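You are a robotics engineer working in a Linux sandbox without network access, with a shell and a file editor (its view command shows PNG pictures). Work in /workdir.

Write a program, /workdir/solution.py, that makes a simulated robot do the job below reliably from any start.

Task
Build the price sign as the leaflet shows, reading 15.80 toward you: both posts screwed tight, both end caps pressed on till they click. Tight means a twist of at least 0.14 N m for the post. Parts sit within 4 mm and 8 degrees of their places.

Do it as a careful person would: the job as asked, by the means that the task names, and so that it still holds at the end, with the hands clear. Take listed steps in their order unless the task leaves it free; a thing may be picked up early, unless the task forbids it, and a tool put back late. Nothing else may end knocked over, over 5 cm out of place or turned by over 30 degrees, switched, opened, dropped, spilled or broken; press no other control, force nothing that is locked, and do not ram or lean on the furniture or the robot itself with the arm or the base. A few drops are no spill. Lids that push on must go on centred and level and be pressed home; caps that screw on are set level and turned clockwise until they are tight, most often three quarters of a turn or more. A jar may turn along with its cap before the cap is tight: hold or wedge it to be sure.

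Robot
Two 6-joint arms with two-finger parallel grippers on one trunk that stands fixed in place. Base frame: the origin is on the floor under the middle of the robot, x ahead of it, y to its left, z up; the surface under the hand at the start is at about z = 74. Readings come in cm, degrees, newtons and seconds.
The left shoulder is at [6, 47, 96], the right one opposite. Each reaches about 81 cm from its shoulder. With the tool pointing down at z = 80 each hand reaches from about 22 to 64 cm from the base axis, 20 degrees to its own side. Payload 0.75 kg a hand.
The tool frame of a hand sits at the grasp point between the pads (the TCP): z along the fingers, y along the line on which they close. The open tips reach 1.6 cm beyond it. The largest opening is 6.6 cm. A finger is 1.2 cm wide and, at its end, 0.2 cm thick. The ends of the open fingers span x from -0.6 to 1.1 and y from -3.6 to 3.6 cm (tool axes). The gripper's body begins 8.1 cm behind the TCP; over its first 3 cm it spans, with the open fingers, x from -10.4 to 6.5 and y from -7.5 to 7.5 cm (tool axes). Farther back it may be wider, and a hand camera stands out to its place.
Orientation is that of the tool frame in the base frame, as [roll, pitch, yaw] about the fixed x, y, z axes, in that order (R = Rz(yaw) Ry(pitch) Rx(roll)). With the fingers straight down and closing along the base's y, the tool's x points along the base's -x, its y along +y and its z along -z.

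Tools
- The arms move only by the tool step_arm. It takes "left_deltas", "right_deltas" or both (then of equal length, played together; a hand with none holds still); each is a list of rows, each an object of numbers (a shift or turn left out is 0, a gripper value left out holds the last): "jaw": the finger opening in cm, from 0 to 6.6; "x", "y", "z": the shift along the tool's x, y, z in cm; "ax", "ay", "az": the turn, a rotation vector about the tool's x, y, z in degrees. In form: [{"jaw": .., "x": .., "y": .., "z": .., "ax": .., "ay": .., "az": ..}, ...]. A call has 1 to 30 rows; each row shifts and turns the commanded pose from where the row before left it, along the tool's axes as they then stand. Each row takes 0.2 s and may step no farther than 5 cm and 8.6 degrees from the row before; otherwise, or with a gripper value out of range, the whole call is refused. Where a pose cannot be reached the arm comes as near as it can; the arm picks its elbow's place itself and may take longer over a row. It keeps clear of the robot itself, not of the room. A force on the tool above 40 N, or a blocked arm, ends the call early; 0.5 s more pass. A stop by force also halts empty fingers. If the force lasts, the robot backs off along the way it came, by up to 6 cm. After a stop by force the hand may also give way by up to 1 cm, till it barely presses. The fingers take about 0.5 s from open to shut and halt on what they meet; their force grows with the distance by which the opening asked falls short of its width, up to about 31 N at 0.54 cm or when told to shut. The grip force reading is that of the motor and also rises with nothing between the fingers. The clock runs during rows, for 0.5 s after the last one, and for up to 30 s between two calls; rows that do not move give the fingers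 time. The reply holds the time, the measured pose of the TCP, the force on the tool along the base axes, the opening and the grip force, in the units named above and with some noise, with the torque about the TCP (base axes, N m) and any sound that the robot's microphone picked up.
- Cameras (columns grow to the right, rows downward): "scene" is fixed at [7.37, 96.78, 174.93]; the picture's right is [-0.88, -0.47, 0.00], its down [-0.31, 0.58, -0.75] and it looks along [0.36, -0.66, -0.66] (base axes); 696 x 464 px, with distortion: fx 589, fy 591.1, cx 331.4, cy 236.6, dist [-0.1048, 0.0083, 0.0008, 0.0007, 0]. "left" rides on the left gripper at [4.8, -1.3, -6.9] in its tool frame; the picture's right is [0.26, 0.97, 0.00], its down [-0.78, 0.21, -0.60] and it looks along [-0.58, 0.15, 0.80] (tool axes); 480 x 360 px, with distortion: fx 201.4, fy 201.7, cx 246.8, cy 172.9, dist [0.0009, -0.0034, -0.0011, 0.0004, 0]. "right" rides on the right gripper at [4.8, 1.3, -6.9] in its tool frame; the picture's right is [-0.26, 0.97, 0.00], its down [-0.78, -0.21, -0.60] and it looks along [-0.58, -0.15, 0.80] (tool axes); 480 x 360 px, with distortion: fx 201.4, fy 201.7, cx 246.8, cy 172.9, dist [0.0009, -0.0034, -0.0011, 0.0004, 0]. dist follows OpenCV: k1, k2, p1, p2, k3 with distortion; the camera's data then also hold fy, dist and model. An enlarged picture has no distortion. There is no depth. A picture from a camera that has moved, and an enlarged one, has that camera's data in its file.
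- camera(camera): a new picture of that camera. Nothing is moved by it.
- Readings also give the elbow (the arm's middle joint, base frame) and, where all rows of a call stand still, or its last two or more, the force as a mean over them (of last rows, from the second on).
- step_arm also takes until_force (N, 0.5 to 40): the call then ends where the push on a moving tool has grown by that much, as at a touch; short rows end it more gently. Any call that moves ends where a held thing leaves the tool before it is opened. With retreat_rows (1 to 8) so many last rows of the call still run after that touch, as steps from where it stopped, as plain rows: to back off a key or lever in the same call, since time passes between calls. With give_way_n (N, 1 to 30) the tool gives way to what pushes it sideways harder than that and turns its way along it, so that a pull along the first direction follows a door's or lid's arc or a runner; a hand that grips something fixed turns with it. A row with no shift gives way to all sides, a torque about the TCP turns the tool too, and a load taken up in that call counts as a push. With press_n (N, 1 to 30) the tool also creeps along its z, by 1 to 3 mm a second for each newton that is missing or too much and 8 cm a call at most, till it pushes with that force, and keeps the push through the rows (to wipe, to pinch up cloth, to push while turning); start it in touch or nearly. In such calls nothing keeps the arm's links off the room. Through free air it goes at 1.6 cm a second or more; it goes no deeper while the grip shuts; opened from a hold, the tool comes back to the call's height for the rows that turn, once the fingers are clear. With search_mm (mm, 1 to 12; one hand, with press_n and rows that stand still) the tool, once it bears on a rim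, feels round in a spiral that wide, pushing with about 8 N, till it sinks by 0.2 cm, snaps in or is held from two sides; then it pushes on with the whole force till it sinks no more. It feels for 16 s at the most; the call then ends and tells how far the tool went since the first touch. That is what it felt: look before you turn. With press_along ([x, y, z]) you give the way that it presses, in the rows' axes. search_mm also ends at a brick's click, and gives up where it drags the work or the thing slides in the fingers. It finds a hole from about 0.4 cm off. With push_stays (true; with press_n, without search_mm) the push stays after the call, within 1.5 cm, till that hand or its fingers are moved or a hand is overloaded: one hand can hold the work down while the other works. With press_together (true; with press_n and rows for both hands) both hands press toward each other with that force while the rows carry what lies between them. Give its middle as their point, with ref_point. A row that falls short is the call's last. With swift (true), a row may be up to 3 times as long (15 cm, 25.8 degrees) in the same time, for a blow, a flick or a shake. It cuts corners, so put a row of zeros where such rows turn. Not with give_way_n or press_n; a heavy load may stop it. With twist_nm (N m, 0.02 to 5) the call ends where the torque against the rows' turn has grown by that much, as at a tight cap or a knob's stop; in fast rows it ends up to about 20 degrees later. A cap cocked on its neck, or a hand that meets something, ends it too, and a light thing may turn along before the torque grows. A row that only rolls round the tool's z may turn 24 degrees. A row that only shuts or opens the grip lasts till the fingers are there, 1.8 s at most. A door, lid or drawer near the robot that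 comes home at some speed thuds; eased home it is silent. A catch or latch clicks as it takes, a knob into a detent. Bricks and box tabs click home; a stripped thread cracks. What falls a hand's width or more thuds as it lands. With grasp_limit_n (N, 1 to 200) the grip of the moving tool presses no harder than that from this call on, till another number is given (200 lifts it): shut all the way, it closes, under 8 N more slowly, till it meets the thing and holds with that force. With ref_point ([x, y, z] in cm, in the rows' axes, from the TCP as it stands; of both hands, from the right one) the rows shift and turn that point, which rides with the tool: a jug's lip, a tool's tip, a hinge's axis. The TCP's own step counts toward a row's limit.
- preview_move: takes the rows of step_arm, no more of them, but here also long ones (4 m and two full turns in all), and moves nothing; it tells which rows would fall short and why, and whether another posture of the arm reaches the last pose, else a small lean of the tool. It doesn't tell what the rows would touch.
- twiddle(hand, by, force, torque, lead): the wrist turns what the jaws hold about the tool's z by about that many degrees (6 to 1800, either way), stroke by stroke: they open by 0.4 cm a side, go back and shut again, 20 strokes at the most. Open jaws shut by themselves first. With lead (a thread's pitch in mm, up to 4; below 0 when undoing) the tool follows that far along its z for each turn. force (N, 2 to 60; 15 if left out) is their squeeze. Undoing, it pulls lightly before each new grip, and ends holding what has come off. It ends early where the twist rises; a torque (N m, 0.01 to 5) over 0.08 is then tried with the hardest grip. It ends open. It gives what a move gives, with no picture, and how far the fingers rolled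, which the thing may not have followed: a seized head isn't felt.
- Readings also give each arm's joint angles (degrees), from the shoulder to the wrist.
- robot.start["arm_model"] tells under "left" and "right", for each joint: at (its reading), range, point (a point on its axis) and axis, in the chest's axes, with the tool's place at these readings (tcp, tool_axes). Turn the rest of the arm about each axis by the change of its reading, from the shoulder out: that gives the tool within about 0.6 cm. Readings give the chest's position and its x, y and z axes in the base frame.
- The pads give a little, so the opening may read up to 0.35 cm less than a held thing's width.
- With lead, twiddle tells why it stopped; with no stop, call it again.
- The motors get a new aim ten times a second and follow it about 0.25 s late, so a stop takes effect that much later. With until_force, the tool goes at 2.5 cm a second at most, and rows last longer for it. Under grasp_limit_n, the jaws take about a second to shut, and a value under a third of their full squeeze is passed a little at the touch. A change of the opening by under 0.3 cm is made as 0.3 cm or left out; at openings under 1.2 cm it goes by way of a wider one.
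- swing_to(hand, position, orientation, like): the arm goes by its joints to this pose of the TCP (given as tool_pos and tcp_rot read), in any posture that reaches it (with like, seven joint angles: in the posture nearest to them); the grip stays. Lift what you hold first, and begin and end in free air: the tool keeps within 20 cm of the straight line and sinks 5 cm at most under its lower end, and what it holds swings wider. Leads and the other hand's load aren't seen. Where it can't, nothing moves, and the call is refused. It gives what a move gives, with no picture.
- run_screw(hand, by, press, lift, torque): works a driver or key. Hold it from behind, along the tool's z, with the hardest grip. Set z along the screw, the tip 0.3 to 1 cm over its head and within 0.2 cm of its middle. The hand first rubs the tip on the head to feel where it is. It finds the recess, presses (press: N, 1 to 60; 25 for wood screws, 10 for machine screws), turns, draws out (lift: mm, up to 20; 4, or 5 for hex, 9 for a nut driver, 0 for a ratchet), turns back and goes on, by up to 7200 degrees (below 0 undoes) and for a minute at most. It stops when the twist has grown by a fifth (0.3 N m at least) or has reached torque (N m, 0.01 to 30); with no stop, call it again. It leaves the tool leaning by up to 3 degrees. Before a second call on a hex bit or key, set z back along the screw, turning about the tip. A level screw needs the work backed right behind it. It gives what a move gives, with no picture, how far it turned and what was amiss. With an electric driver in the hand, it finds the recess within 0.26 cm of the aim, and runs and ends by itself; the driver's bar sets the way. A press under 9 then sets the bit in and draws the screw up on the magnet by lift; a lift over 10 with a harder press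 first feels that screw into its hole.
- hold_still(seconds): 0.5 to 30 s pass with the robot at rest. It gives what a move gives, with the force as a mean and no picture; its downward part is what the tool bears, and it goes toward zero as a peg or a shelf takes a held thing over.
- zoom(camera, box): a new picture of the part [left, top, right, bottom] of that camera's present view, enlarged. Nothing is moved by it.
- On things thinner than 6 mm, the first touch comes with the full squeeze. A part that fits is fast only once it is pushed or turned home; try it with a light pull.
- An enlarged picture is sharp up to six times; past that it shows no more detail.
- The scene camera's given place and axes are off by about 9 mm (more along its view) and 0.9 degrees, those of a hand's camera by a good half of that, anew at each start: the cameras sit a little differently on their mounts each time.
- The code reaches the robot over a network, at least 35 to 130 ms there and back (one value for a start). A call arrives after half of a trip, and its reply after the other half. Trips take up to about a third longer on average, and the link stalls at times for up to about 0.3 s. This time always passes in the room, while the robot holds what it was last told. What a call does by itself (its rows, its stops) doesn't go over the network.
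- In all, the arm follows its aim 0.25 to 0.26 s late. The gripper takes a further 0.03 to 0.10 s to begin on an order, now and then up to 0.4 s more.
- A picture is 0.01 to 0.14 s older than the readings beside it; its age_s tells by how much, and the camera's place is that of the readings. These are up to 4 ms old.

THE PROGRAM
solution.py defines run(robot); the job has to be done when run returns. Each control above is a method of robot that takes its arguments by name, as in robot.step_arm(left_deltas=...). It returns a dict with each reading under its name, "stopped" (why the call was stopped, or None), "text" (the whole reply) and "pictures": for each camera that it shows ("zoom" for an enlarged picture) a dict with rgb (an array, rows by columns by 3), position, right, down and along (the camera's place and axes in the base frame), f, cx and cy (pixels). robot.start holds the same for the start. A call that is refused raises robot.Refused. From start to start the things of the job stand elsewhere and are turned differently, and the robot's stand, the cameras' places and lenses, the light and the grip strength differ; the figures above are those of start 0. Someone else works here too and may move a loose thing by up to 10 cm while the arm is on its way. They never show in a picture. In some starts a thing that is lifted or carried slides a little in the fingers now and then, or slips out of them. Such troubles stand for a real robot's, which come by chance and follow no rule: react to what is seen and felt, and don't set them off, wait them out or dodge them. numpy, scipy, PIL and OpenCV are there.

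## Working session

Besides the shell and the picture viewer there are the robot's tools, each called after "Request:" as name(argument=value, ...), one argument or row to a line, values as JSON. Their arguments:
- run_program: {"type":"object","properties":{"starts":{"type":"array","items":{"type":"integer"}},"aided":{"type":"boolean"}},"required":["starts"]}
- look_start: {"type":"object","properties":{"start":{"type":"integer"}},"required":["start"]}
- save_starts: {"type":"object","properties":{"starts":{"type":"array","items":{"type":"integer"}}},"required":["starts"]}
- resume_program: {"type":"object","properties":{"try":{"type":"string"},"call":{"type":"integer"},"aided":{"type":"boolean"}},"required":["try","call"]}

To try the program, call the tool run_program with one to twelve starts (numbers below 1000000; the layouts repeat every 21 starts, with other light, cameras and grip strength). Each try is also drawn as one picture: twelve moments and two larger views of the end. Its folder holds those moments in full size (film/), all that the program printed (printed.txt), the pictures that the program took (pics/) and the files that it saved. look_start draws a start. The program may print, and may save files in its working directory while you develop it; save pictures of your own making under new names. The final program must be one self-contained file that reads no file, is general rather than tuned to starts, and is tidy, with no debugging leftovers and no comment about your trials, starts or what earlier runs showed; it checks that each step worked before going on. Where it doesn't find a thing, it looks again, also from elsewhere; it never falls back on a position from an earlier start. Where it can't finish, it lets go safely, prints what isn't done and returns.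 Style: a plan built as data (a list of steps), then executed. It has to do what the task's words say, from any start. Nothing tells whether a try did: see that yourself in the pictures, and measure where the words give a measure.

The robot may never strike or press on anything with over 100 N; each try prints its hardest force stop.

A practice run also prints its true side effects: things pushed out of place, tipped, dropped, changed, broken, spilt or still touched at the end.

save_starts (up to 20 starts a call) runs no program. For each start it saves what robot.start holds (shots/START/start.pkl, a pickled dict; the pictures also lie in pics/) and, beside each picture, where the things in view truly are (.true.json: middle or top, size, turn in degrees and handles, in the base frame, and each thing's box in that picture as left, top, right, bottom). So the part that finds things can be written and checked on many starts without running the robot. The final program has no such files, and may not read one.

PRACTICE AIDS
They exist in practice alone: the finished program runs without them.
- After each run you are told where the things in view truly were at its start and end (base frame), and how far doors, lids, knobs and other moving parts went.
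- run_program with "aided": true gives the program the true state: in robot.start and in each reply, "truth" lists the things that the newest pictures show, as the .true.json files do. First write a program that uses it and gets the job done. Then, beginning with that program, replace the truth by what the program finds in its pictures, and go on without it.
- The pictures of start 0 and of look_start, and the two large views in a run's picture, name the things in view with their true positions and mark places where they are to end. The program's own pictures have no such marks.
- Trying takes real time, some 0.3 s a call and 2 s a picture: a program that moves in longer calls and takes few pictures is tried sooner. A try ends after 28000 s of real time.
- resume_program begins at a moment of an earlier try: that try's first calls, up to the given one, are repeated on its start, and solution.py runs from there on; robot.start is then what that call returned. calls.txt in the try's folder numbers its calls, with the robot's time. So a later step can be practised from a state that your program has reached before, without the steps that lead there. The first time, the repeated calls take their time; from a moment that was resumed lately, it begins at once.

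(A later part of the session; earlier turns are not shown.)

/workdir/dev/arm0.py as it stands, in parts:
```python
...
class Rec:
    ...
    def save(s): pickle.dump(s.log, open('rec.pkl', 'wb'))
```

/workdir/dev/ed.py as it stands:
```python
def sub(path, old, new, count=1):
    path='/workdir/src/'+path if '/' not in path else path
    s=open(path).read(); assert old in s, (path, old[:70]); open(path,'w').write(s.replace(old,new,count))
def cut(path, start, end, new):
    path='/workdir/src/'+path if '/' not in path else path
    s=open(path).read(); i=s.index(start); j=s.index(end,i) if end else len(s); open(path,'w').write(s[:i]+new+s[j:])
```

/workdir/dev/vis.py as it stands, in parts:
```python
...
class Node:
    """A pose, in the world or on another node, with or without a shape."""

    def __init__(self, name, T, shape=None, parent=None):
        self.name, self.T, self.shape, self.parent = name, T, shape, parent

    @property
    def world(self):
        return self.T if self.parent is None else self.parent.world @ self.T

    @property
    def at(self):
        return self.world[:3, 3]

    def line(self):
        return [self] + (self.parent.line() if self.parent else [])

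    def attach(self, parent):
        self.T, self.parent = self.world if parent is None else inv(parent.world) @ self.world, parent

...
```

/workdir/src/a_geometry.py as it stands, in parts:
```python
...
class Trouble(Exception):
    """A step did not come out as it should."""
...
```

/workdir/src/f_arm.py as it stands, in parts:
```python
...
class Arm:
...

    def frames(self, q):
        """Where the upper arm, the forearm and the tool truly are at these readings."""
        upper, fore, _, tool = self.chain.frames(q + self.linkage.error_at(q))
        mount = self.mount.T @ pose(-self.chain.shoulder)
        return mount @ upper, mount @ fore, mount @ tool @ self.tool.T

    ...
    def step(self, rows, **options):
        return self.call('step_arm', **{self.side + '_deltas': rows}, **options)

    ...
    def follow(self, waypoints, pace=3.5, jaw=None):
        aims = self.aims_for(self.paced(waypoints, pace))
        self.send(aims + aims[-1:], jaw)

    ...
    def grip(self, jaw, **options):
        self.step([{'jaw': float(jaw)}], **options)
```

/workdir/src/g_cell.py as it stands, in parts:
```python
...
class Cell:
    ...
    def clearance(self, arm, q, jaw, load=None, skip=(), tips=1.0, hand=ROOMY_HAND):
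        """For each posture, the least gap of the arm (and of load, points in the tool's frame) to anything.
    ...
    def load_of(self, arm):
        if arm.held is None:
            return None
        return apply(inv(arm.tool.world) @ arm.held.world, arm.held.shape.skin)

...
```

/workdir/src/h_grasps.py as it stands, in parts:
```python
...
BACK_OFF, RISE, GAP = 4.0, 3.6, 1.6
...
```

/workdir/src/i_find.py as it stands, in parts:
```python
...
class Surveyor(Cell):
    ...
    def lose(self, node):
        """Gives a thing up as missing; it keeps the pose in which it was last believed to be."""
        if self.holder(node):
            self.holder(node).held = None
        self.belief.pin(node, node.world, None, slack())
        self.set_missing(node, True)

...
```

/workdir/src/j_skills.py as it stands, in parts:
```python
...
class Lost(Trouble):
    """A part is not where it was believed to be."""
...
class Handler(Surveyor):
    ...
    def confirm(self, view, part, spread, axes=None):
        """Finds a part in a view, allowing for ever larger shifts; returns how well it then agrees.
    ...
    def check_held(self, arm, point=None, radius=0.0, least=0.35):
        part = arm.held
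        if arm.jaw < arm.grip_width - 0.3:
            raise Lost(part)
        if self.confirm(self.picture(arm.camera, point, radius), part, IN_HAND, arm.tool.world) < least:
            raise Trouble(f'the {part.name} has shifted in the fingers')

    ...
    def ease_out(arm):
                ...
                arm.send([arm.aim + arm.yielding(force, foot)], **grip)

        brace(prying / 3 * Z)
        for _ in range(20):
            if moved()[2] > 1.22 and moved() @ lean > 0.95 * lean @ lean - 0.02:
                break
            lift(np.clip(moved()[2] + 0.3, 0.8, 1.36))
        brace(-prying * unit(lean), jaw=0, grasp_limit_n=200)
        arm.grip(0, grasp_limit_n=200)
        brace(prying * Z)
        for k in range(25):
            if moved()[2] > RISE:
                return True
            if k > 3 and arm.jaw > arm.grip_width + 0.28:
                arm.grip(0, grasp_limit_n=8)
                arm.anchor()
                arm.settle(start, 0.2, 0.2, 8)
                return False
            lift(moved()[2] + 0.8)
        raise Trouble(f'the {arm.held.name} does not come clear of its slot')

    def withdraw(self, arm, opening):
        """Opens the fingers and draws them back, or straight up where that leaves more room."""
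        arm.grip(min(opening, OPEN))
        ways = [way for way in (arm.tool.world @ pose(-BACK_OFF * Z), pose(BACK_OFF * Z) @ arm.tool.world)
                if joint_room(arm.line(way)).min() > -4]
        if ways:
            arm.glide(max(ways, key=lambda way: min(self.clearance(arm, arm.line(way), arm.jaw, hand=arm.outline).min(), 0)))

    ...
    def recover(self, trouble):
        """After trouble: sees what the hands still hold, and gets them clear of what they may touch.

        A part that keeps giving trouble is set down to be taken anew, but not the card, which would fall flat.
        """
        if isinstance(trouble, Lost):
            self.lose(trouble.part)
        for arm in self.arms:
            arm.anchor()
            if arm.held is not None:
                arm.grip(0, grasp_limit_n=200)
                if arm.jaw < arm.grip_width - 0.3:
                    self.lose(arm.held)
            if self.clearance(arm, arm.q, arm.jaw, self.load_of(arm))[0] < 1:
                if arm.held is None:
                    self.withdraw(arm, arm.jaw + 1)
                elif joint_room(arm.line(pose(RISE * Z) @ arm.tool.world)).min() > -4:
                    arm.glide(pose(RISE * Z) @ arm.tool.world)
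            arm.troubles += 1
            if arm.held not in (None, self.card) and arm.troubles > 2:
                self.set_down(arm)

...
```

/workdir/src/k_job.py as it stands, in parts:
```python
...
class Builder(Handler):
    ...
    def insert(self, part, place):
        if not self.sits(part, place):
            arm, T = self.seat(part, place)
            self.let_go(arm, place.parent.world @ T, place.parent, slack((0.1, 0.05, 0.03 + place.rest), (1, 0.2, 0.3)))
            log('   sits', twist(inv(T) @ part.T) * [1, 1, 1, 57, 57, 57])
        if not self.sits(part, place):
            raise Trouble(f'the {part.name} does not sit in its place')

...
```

```bash
cd /workdir; cmp solution.py dev/built_v11.py && ls runs/080_start1025 && ls runs/080_start1025/pics | wc -l; cat dev/between.py; cat dev/mont.py | head -20; sed -n '/def screw/,/def crown/p' src/k_job.py | head -120
```

```text
calls.txt
film
film.png
pics
printed.txt
solution.py
724
"""python3 dev/between.py RUN t0 t1 [cols scale]: the program's pictures between two robot times"""
import sys,glob,os,numpy as np,cv2
from PIL import Image
d=glob.glob('/workdir/runs/%s*'%sys.argv[1])[0]; t0,t1=map(float,sys.argv[2:4]); cols=int(sys.argv[4]) if len(sys.argv)>4 else 4; k=float(sys.argv[5]) if len(sys.argv)>5 else 0.75
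calls=[l.split() for l in open(d+'/calls.txt') if l.split()[3]=='zoom']
pics=sorted(glob.glob(d+'/pics/*_zoom.png'),key=lambda f:int(os.path.basename(f).split('_')[0]))
assert len(calls)==len(pics),(len(calls),len(pics))
ims=[]
for c,f in zip(calls,pics):
    if t0<=float(c[1])<=t1:
        im=np.array(Image.open(f).convert('RGB')); im=cv2.resize(im,(int(480*k),int(360*k)),interpolation=cv2.INTER_AREA); cv2.putText(im,'%s %ss'%(c[0],c[1]),(3,14),0,0.45,(0,255,0),1); ims.append(im)
h,w=ims[0].shape[:2]; rows=-(-len(ims)//cols); W=np.zeros((h*rows,w*cols,3),np.uint8)
for j,i in enumerate(ims): W[j//cols*h:j//cols*h+h,j%cols*w:j%cols*w+w]=i
if os.path.exists('/tmp/m.png'): os.remove('/tmp/m.png')
Image.fromarray(W).save('/tmp/m.png')
import sys
from PIL import Image
def mont(files, cols, out, scale=1.0):
    ims=[Image.open(f).convert('RGB') for f in files]
    w=int(max(i.width for i in ims)*scale); h=int(max(i.height for i in ims)*scale)
    rows=(len(ims)+cols-1)//cols
    W=Image.new('RGB',(w*cols,h*rows))
    for j,i in enumerate(ims):
        W.paste(i.resize((int(i.width*scale),int(i.height*scale)),Image.LANCZOS),((j%cols)*w,(j//cols)*h))
    W.save(out)
if __name__=='__main__':
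    mont(sys.argv[4:], int(sys.argv[2]), sys.argv[1], float(sys.argv[3]))
    def screw(self, post, place):
        """Turns a post on its stud until it is down and the fingers slip on it in a firm grip."""
        arm, snug = self.set_on_stud(post, place), False
        tests = itertools.chain([(25, 4, 0.23), (200, 4, 0.21), (200, 4, 0.19)], itertools.repeat((200, 4, 0.17)))
        for _ in range(14):
            height = self.wind_back(arm, post)
            if snug and height < 0.15 and self.stroke(arm, post, *next(tests)):
                arm.anchor()
                return self.withdraw(arm, 3.6)
            snug = snug and height < 0.15 or self.stroke(arm, post, 15, 10, 0.16) or height < 0.06
        raise Trouble(f'the {post.name} does not come tight')

    def press_on(self, cap, place):
        """Sets a cap on its pin and presses on it with the shut fingertips until it clicks."""
        self.insert(cap, place)

        def over(height, rolls=0.0):
            return pose(cap.at + (CAP.high[2] + height) * Z) @ turn(Z, rolls) @ DOWN @ pose(-TIP)

        options = []
        for arm in self.arms:
            rolls = np.arange(0, 360, 15.0)
            q = arm.solve(over(BACK_OFF, rolls))
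            good = (joint_room(q) > 3) & (joint_room(arm.solve(over(0, rolls))) > 3)
            options += zip(np.linalg.norm((q[good] - arm.q) * SWAY, axis=1) - q[good, 2], itertools.repeat(arm), rolls[good])
        if not options:
            raise Trouble(f'the {cap.name} is out of reach')
        _, arm, roll = min(options, key=lambda option: option[0])
        self.park(self.other(arm))
        self.go(arm, arm.solve(over(BACK_OFF, roll)), 3.0)
        arm.glide(over(1.5, roll))
        self.check_lying(arm, cap, cap.middle, 5)
        arm.grip(0)
        arm.settle(over(0.6, roll), 0.08, 0.2)
        arm.sink(over(-0.8, roll), 32)
        arm.glide(over(BACK_OFF, roll))
        if sum(arm.clicks for arm in self.arms) <= self.caps.index(cap):
            raise Trouble(f'the {cap.name} did not click')

    def confront(self, part):
        """Brings a hand's camera to look at a part of the sign from as far in front as it can; returns the camera."""
        return self.visit(part.middle, 26, lambda sights: 2 * angle(sights, self.base.world[:3, 1]))

    def crown(self, card, place):
```

View /workdir/runs/080_start1025/film.png

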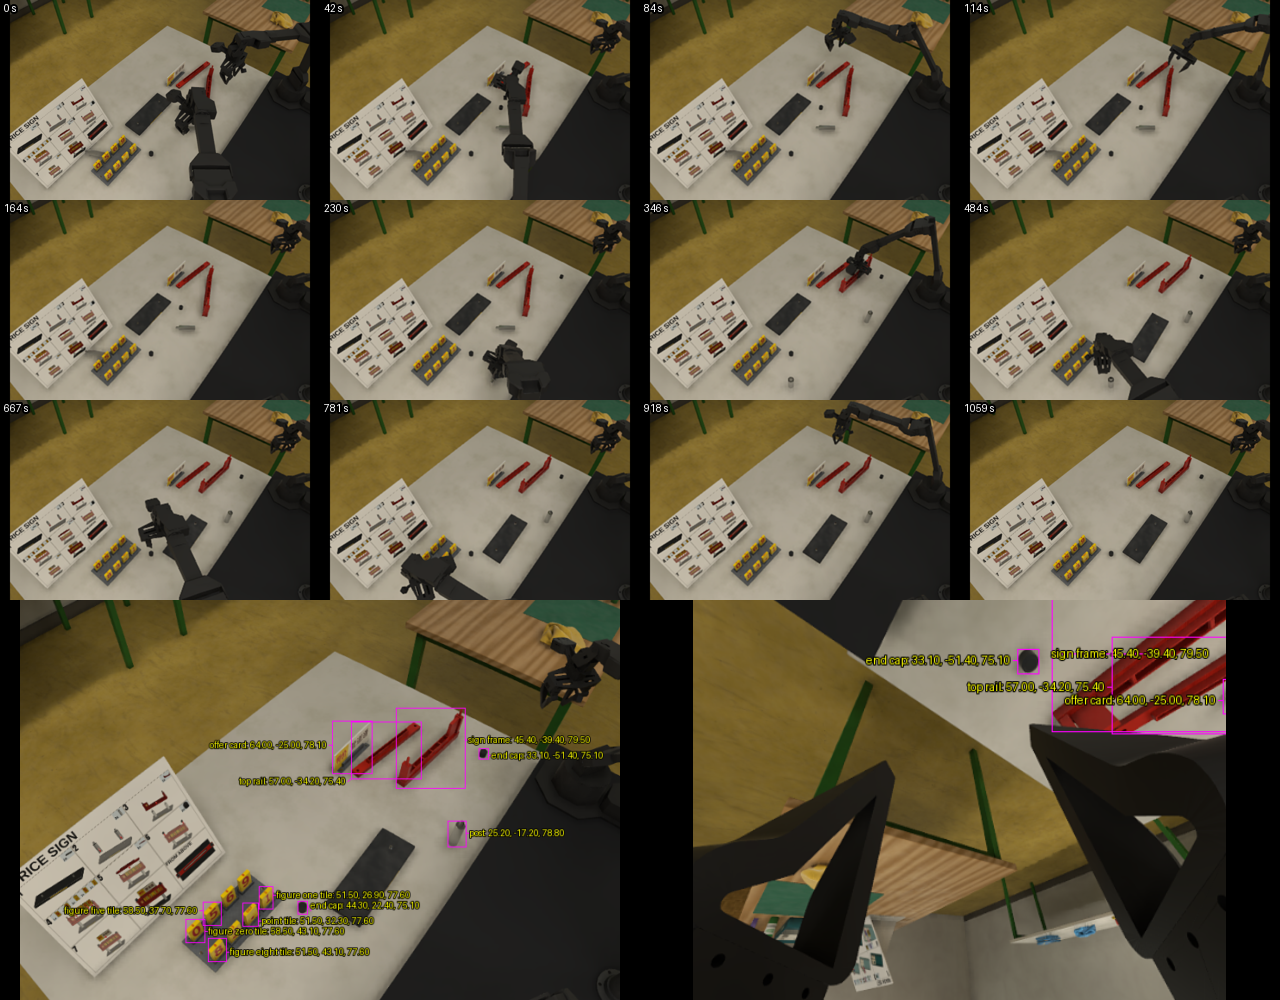

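```bash
cd /workdir && awk '$2>=480 && $2<=600' runs/080_start1025/calls.txt | awk '{printf "%s:%s:%s ", $1,$2,substr($4,1,4)}'; python3 dev/between.py 080_start1025 484 560 5 0.55; sed -n '/def set_on_stud/,/def screw/p' src/k_job.py
```

```text
311:483.6:step 312:483.7:prev 313:486.7:step 314:486.8:zoom 315:488.2:step 316:488.3:zoom 317:489.8:step 318:490.7:step 319:491.5:step 320:492.5:step 321:493.9:step 322:495.3:step 323:496.1:swin 324:497.1:step 325:498.9:step 326:499.0:zoom 327:499.2:zoom 328:500.1:prev 329:506.7:step 330:506.8:zoom 331:508.7:step 332:508.8:zoom 333:510.5:step 334:511.3:step 335:512.3:step 336:513.9:step 337:514.0:zoom 338:515.0:prev 339:520.6:step 340:521.5:swin 341:522.2:swin 342:522.4:prev 343:529.0:step 344:529.1:prev 345:531.3:step 346:531.4:zoom 347:531.8:zoom 348:532.1:prev 349:538.4:step 350:538.5:zoom 351:538.8:zoom 352:539.3:prev 353:541.7:step 354:541.8:zoom 355:542.3:zoom 356:542.8:prev 357:545.2:step 358:545.3:zoom 359:545.5:zoom 360:546.0:prev 361:548.6:step 362:548.7:zoom 363:548.9:zoom 364:549.3:prev 365:551.9:step 366:552.0:zoom 367:552.6:zoom 368:553.2:prev 369:556.2:step 370:556.2:zoom 371:556.5:zoom 372:556.8:prev 373:560.8:step 374:560.9:zoom 375:561.3:zoom 376:561.8:prev 377:567.6:step 378:567.7:prev 379:571.9:step 380:572.0:zoom 381:572.3:zoom 382:572.7:zoom 383:573.0:zoom 384:573.2:zoom 385:575.1:step 386:575.1:zoom 387:575.3:zoom 388:575.8:zoom 389:576.1:prev 390:578.5:step 391:578.6:zoom 392:578.8:zoom 393:579.1:prev 394:581.7:step 395:581.9:zoom 396:582.1:zoom 397:584.6:step 398:584.7:zoom 399:585.1:zoom 400:586.3:swin 401:587.1:swin 402:587.2:zoom 403:587.6:zoom 404:588.0:prev 405:593.0:step 406:593.1:zoom 407:593.5:zoom 408:594.0:prev 409:596.6:step 410:596.7:zoom 411:597.0:zoom 412:599.0:step 413:599.2:zoom 414:599.4:zoom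 415:600.0:prev     def set_on_stud(self, post, place):
        """Leaves an open hand round the top of a post that stands on its stud; returns the arm."""
        if self.sits(post, place):
            grasps = fitting_grasps(self, post, post.world)
            move = best_move(self, post.kind, grasps, grasps)
            self.reach(post, move)
            return move.arm
        arm, T = self.seat(post, place)
        seat, arm.held = place.parent.world @ T, None
        self.belief.attach(post, place.parent)
        self.belief.loosen(post, slack(0.3, 3))
        self.belief.constrain(post, place.parent, seat, seat, slack((0.02, 0.02, np.inf), (0.3, 0.3, np.inf)))
        arm.grip(3.6)
        return arm

    def screw(self, post, place):
```

View /tmp/m.png

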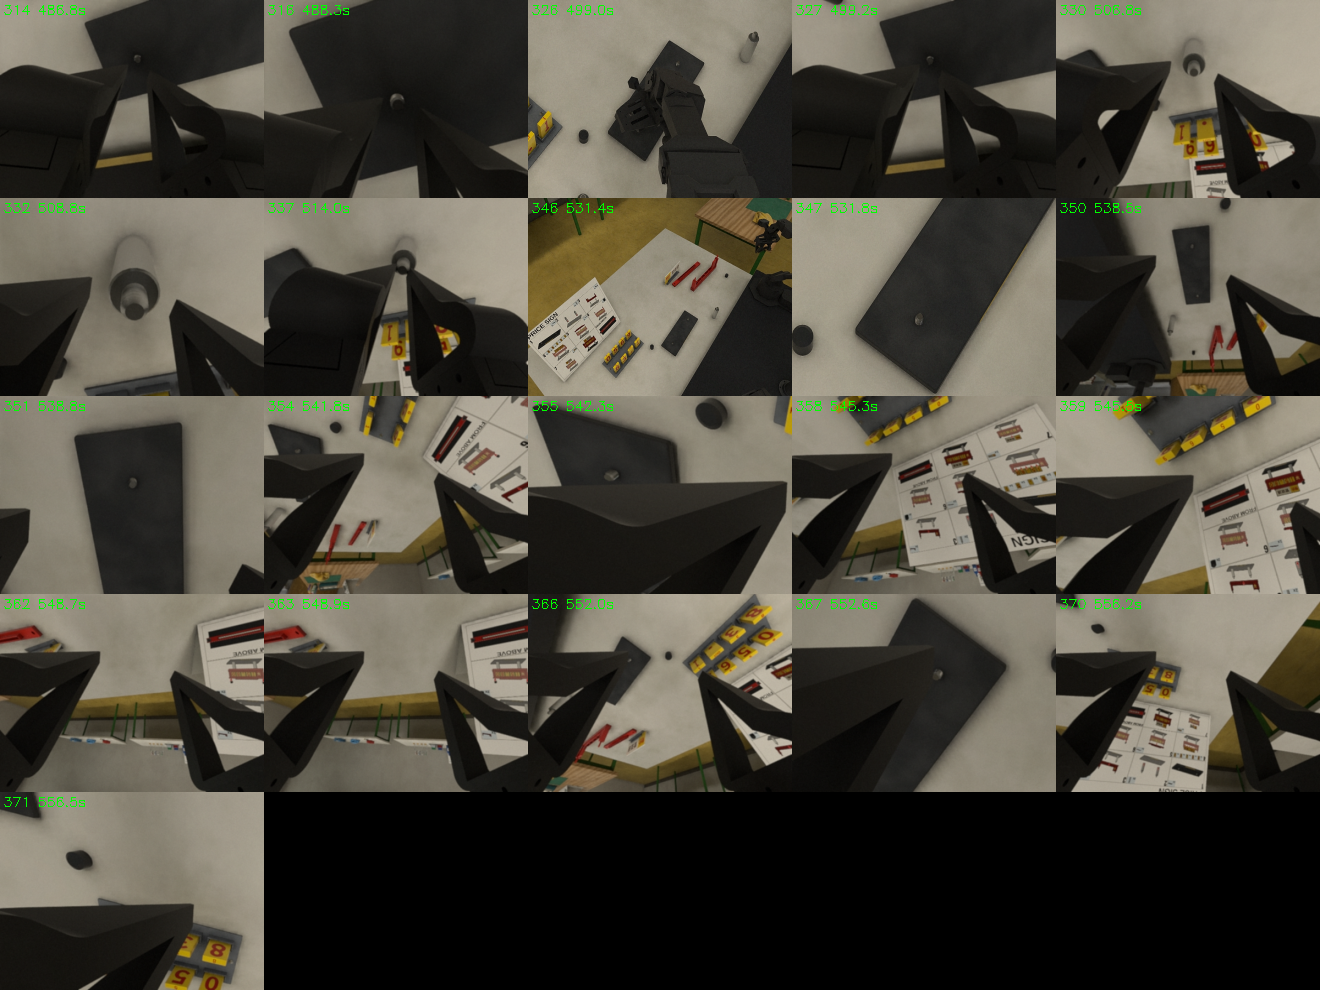

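```bash
cd /workdir && cat > /tmp/pick.py <<'E'
import sys,glob,os,numpy as np,cv2
from PIL import Image
def pics(run):
    d='/workdir/runs/'+run
    calls=[l.split() for l in open(d+'/calls.txt')]
    z=[c for c in calls if c[3]=='zoom']
    p=sorted(glob.glob(d+'/pics/*_zoom.png'),key=lambda f:int(os.path.basename(f).split('_')[0]))
    return calls,{int(c[0]):(c[1],f) for c,f in zip(z,p)}
ims=[]
def add(run,n):
    calls,P=pics(run); t,f=P[n]; im=cv2.resize(np.array(Image.open(f).convert('RGB')),(400,300),interpolation=cv2.INTER_AREA); cv2.putText(im,f'{run[-4:]} {n} {t}s',(3,14),0,0.5,(0,255,0),1); ims.append(im)
for n in (330,332,337): add('080_start1025',n)
for run in ('080_start1026','080_start1029'):
    calls,P=pics(run)
    for i in range(len(calls)-3):
        if [c[3] for c in calls[i:i+3]]==['swing_to']*3:
            print(run,' '.join(f'{c[0]}:{c[1]}:{c[3][:4]}' for c in calls[i-7:i+12]))
            before=[n for n in P if n<i][-1]; after=[n for n in P if n>i][:2]
            for n in [before]+after: add(run,n)
            break
W=np.zeros((300*-(-len(ims)//3),1200,3),np.uint8)
for j,i in enumerate(ims): W[j//3*300:j//3*300+300,j%3*400:j%3*400+400]=i
Image.fromarray(W).save('/tmp/m2.png')
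E
python3 /tmp/pick.py; sed -n '/    def go(/,/^$/p;/    def park(/,/^$/p' src/g_cell.py; sed -n '/    def lose(/,/^$/p' src/*.py
```

```text
080_start1026 225:407.9:step 226:408.0:zoom 227:409.6:step 228:409.7:zoom 229:411.1:step 230:412.1:step 231:414.2:step 232:415.0:swin 233:415.8:swin 234:416.6:swin 235:417.4:step 236:418.5:step 237:420.3:step 238:420.4:prev 239:424.8:step 240:424.9:zoom 241:426.1:zoom 242:426.7:prev 243:429.5:step
080_start1029 298:469.0:zoom 299:474.8:prev 300:481.4:step 301:481.4:prev 302:487.1:step 303:487.4:zoom 304:489.6:step 305:490.4:swin 306:491.1:swin 307:491.9:swin 308:492.6:step 309:493.6:step 310:495.4:step 311:495.4:prev 312:499.9:step 313:500.0:zoom 314:501.2:zoom 315:501.8:prev 316:505.6:step
    def go(self, arm, goal, jaw=None):
        """Takes an arm to a posture; jaw is the opening to take on the way."""
        waypoints = self.route(arm, goal, arm.jaw if jaw is None else max(arm.jaw, jaw))
        arm.follow(waypoints, 3.5 if arm.held is None else 2.5, jaw)

    def park(self, arm, choice=0):
        if np.abs(arm.q - self.rests[arm][choice]).max() > 5:
            self.go(arm, self.rests[arm][choice])

    def lose(self, node):
        """Gives a thing up as missing; it keeps the pose in which it was last believed to be."""
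        if self.holder(node):
            self.holder(node).held = None
        self.belief.pin(node, node.world, None, slack())
        self.set_missing(node, True)
```

View /tmp/m2.png

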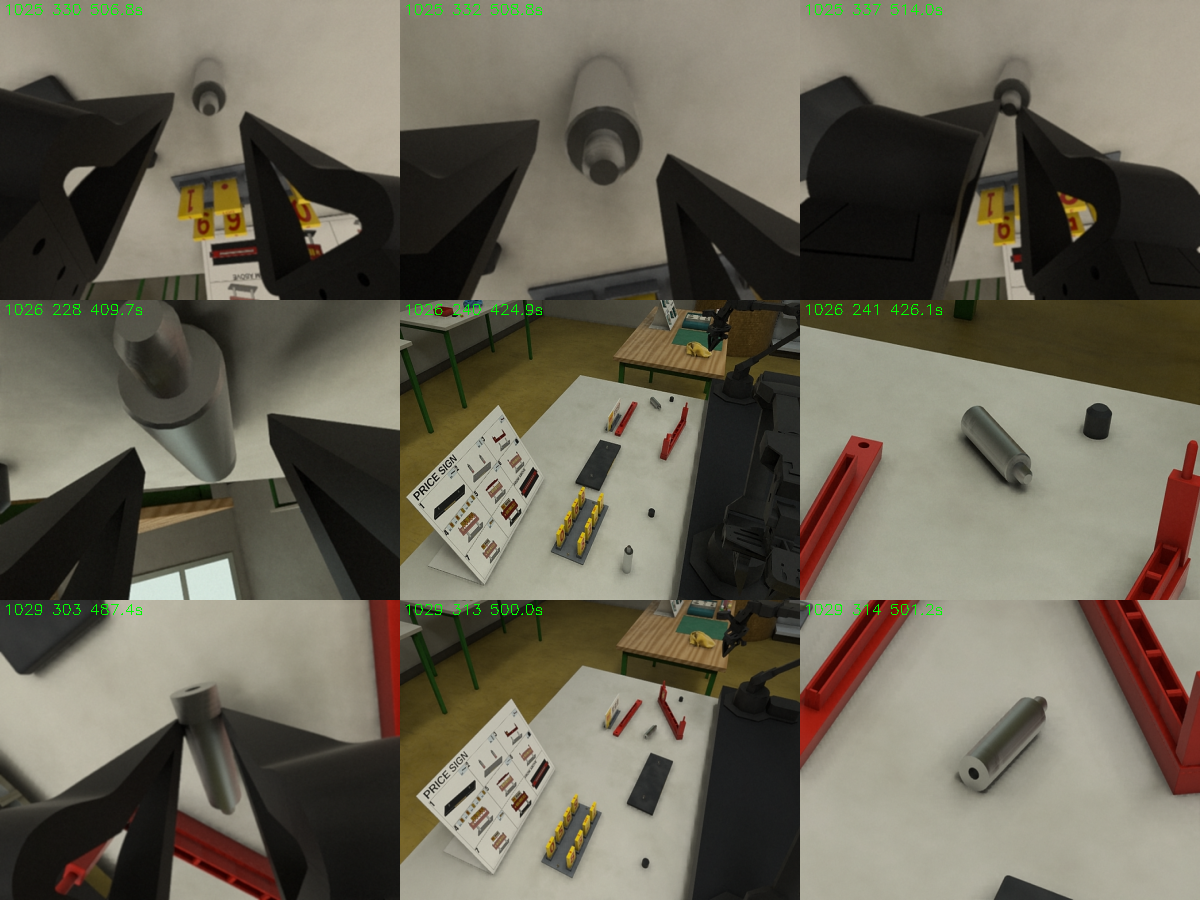

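```bash
cd /workdir && grep -n "grip_width" src/*.py | cut -c1-150; python3 - <<'E'
import sys; sys.path.insert(0,'dev')
from ed import sub
sub('f_arm.py','''    def frames(self, q):
        """Where the upper arm''','''    @property
    def slipped(self):
        """Whether the fingers have closed past the part that they are believed to hold."""
        return self.held is not None and self.jaw < self.grip_width - 0.3

    def frames(self, q):
        """Where the upper arm''')
sub('g_cell.py','''        arm.follow(waypoints, 3.5 if arm.held is None else 2.5, jaw)
''','''        if arm.held is not None:
            arm.step([{}])  # for a fresh reading of the grip
        if arm.slipped:
            raise Trouble(f'the {arm.held.name} has slipped from the fingers')
        arm.follow(waypoints, 3.5 if arm.held is None else 2.5, jaw)
''')
sub('j_skills.py','''        if arm.jaw < arm.grip_width - 0.3:
            raise Lost(part)
        if self.confirm(''','''        if arm.slipped:
            raise Trouble(f'the {part.name} has slipped from the fingers')
        if self.confirm(''')
sub('j_skills.py','''                arm.grip(0, grasp_limit_n=200)
                if arm.jaw < arm.grip_width - 0.3:
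                    self.lose(arm.held)
            if self.clearance(arm, arm.q, arm.jaw, self.load_of(arm))[0] < 1:
''','''                arm.grip(0, grasp_limit_n=200)
            if arm.slipped:
                self.lose(arm.held)
                self.withdraw(arm, arm.grip_width + GAP)
            elif self.clearance(arm, arm.q, arm.jaw, self.load_of(arm))[0] < 1:
''')
E
sed -n '/    def recover/,/^    def set_down/p' src/j_skills.py; grep -n "except \|Lost" src/*.py | cut -c1-140
```

```text
src/f_arm.py:27:        self.clicks = self.troubles = self.grip_width = 0
src/j_skills.py:98:        if arm.jaw < arm.grip_width - 0.3:
src/j_skills.py:131:        arm.held, arm.grip_width, arm.troubles, part.carried = part, min(arm.jaw, move.width), 0, True
src/j_skills.py:141:            part.T, arm.grip_width = inv(arm.tool.world) @ seat, arm.jaw
src/j_skills.py:181:            if k > 3 and arm.jaw > arm.grip_width + 0.28:
src/j_skills.py:203:        self.withdraw(arm, arm.grip_width + GAP + 0.2)
src/j_skills.py:229:                if arm.jaw < arm.grip_width - 0.3:
    def recover(self, trouble):
        """After trouble: sees what the hands still hold, and gets them clear of what they may touch.

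        A part that keeps giving trouble is set down to be taken anew, but not the card, which would fall flat.
        """
        if isinstance(trouble, Lost):
            self.lose(trouble.part)
        for arm in self.arms:
            arm.anchor()
            if arm.held is not None:
                arm.grip(0, grasp_limit_n=200)
            if arm.slipped:
                self.lose(arm.held)
                self.withdraw(arm, arm.grip_width + GAP)
            elif self.clearance(arm, arm.q, arm.jaw, self.load_of(arm))[0] < 1:
                if arm.held is None:
                    self.withdraw(arm, arm.jaw + 1)
                elif joint_room(arm.line(pose(RISE * Z) @ arm.tool.world)).min() > -4:
                    arm.glide(pose(RISE * Z) @ arm.tool.world)
            arm.troubles += 1
            if arm.held not in (None, self.card) and arm.troubles > 2:
                self.set_down(arm)

    def put(self, arm, spot):
        """Sets the held part down on the table."""
        above = self.bring_over(arm, lambda: spot, 1.0)
        self.check_held(arm)
        arm.glide(above(0.3))
        arm.settle(above(0.3), 0.2, 0.3)
        arm.glide(above(-0.3))
        spot = pose((arm.held.middle - apply(spot, arm.held.shape.middle)) * (1, 1, 0)) @ spot
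        self.let_go(arm, spot, None, slack((0.3, 0.3, 0.005), (0.05, 0.05, 5)))

    def set_down(self, arm):
src/j_skills.py:11:class Lost(Trouble):
src/j_skills.py:68:            raise Lost(part)
src/j_skills.py:75:            raise Lost(part)
src/j_skills.py:130:            raise Lost(part)
src/j_skills.py:223:        if isinstance(trouble, Lost):
src/k_job.py:140:            raise Lost(post)
src/k_job.py:262:            except (Trouble, self.robot.Refused, ValueError) as trouble:
```

```bash
cd /workdir; ls; ls src dev; wc -l src/*.py solution.py
```

```text
dev
pics
runs
shots
solution.py
src
src_bak1
src_bak10
src_bak11
src_bak2
src_bak3
src_bak4
src_bak5
src_bak6
src_bak7
src_bak8
src_bak9
start0
dev:
__pycache__
arm0.py
between.py
build.py
built_v10.py
built_v11.py
built_v9.py
dbg.py
draw.py
drive.py
ed.py
exp.py
fake.py
find_all.sh
flash.py
kin.py
last.sh
layouts.py
models.py
mont.py
pecks.sh
plot.py
sol_stage.py
stored.py
stub_card.py
stub_ease.py
stub_full.py
summ.sh
t_cal.py
t_cal2.py
t_dims.py
t_f.py
t_find.py
t_find0.py
t_find2.py
t_fk.py
t_fric.py
t_g.py
t_geo.py
t_glyph.py
t_lag.py
t_lag2.py
t_park.py
t_park2.py
t_plan.py
t_pull.py
t_replay.py
t_route.py
t_stand.py
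t_stiff.py
t_stress.py
t_stress2.py
t_tip.py
t_tip2.py
t_tip3.py
t_tip4.py
top.py
variant.txt
vis.py
x_cap.py
x_card.py
x_end.py
x_force.py
x_park.py
x_plan.py
x_plat.py
x_stiff.py
x_tight.py
x_tight2.py

src:
__pycache__
a_geometry.py
b_shapes.py
c_kinematics.py
d_belief.py
e_vision.py
f_arm.py
g_cell.py
h_grasps.py
i_find.py
j_skills.py
k_job.py
   104 src/a_geometry.py
   173 src/b_shapes.py
   114 src/c_kinematics.py
   130 src/d_belief.py
   238 src/e_vision.py
   200 src/f_arm.py
   256 src/g_cell.py
   240 src/h_grasps.py
   325 src/i_find.py
   389 src/j_skills.py
   277 src/k_job.py
  2425 solution.py
  4871 total
```

```bash
cd /workdir; ls -d src_bak* ; diff -r src_bak11 src -x __pycache__
```

```text
src_bak1
src_bak10
src_bak11
src_bak2
src_bak3
src_bak4
src_bak5
src_bak6
src_bak7
src_bak8
src_bak9
diff -r -x __pycache__ src_bak11/f_arm.py src/f_arm.py
51a52,56
>     @property
>     def slipped(self):
>         """Whether the fingers have closed past the part that they are believed to hold."""
>         return self.held is not None and self.jaw < self.grip_width - 0.3
> 
diff -r -x __pycache__ src_bak11/g_cell.py src/g_cell.py
216a217,220
>         if arm.held is not None:
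>             arm.step([{}])  # for a fresh reading of the grip
>         if arm.slipped:
>             raise Trouble(f'the {arm.held.name} has slipped from the fingers')
diff -r -x __pycache__ src_bak11/j_skills.py src/j_skills.py
98,99c98,99
<         if arm.jaw < arm.grip_width - 0.3:
<             raise Lost(part)
---
>         if arm.slipped:
>             raise Trouble(f'the {part.name} has slipped from the fingers')
229,231c229,232
<                 if arm.jaw < arm.grip_width - 0.3:
<                     self.lose(arm.held)
<             if self.clearance(arm, arm.q, arm.jaw, self.load_of(arm))[0] < 1:
---
>             if arm.slipped:
>                 self.lose(arm.held)
>                 self.withdraw(arm, arm.grip_width + GAP)
>             elif self.clearance(arm, arm.q, arm.jaw, self.load_of(arm))[0] < 1:
```

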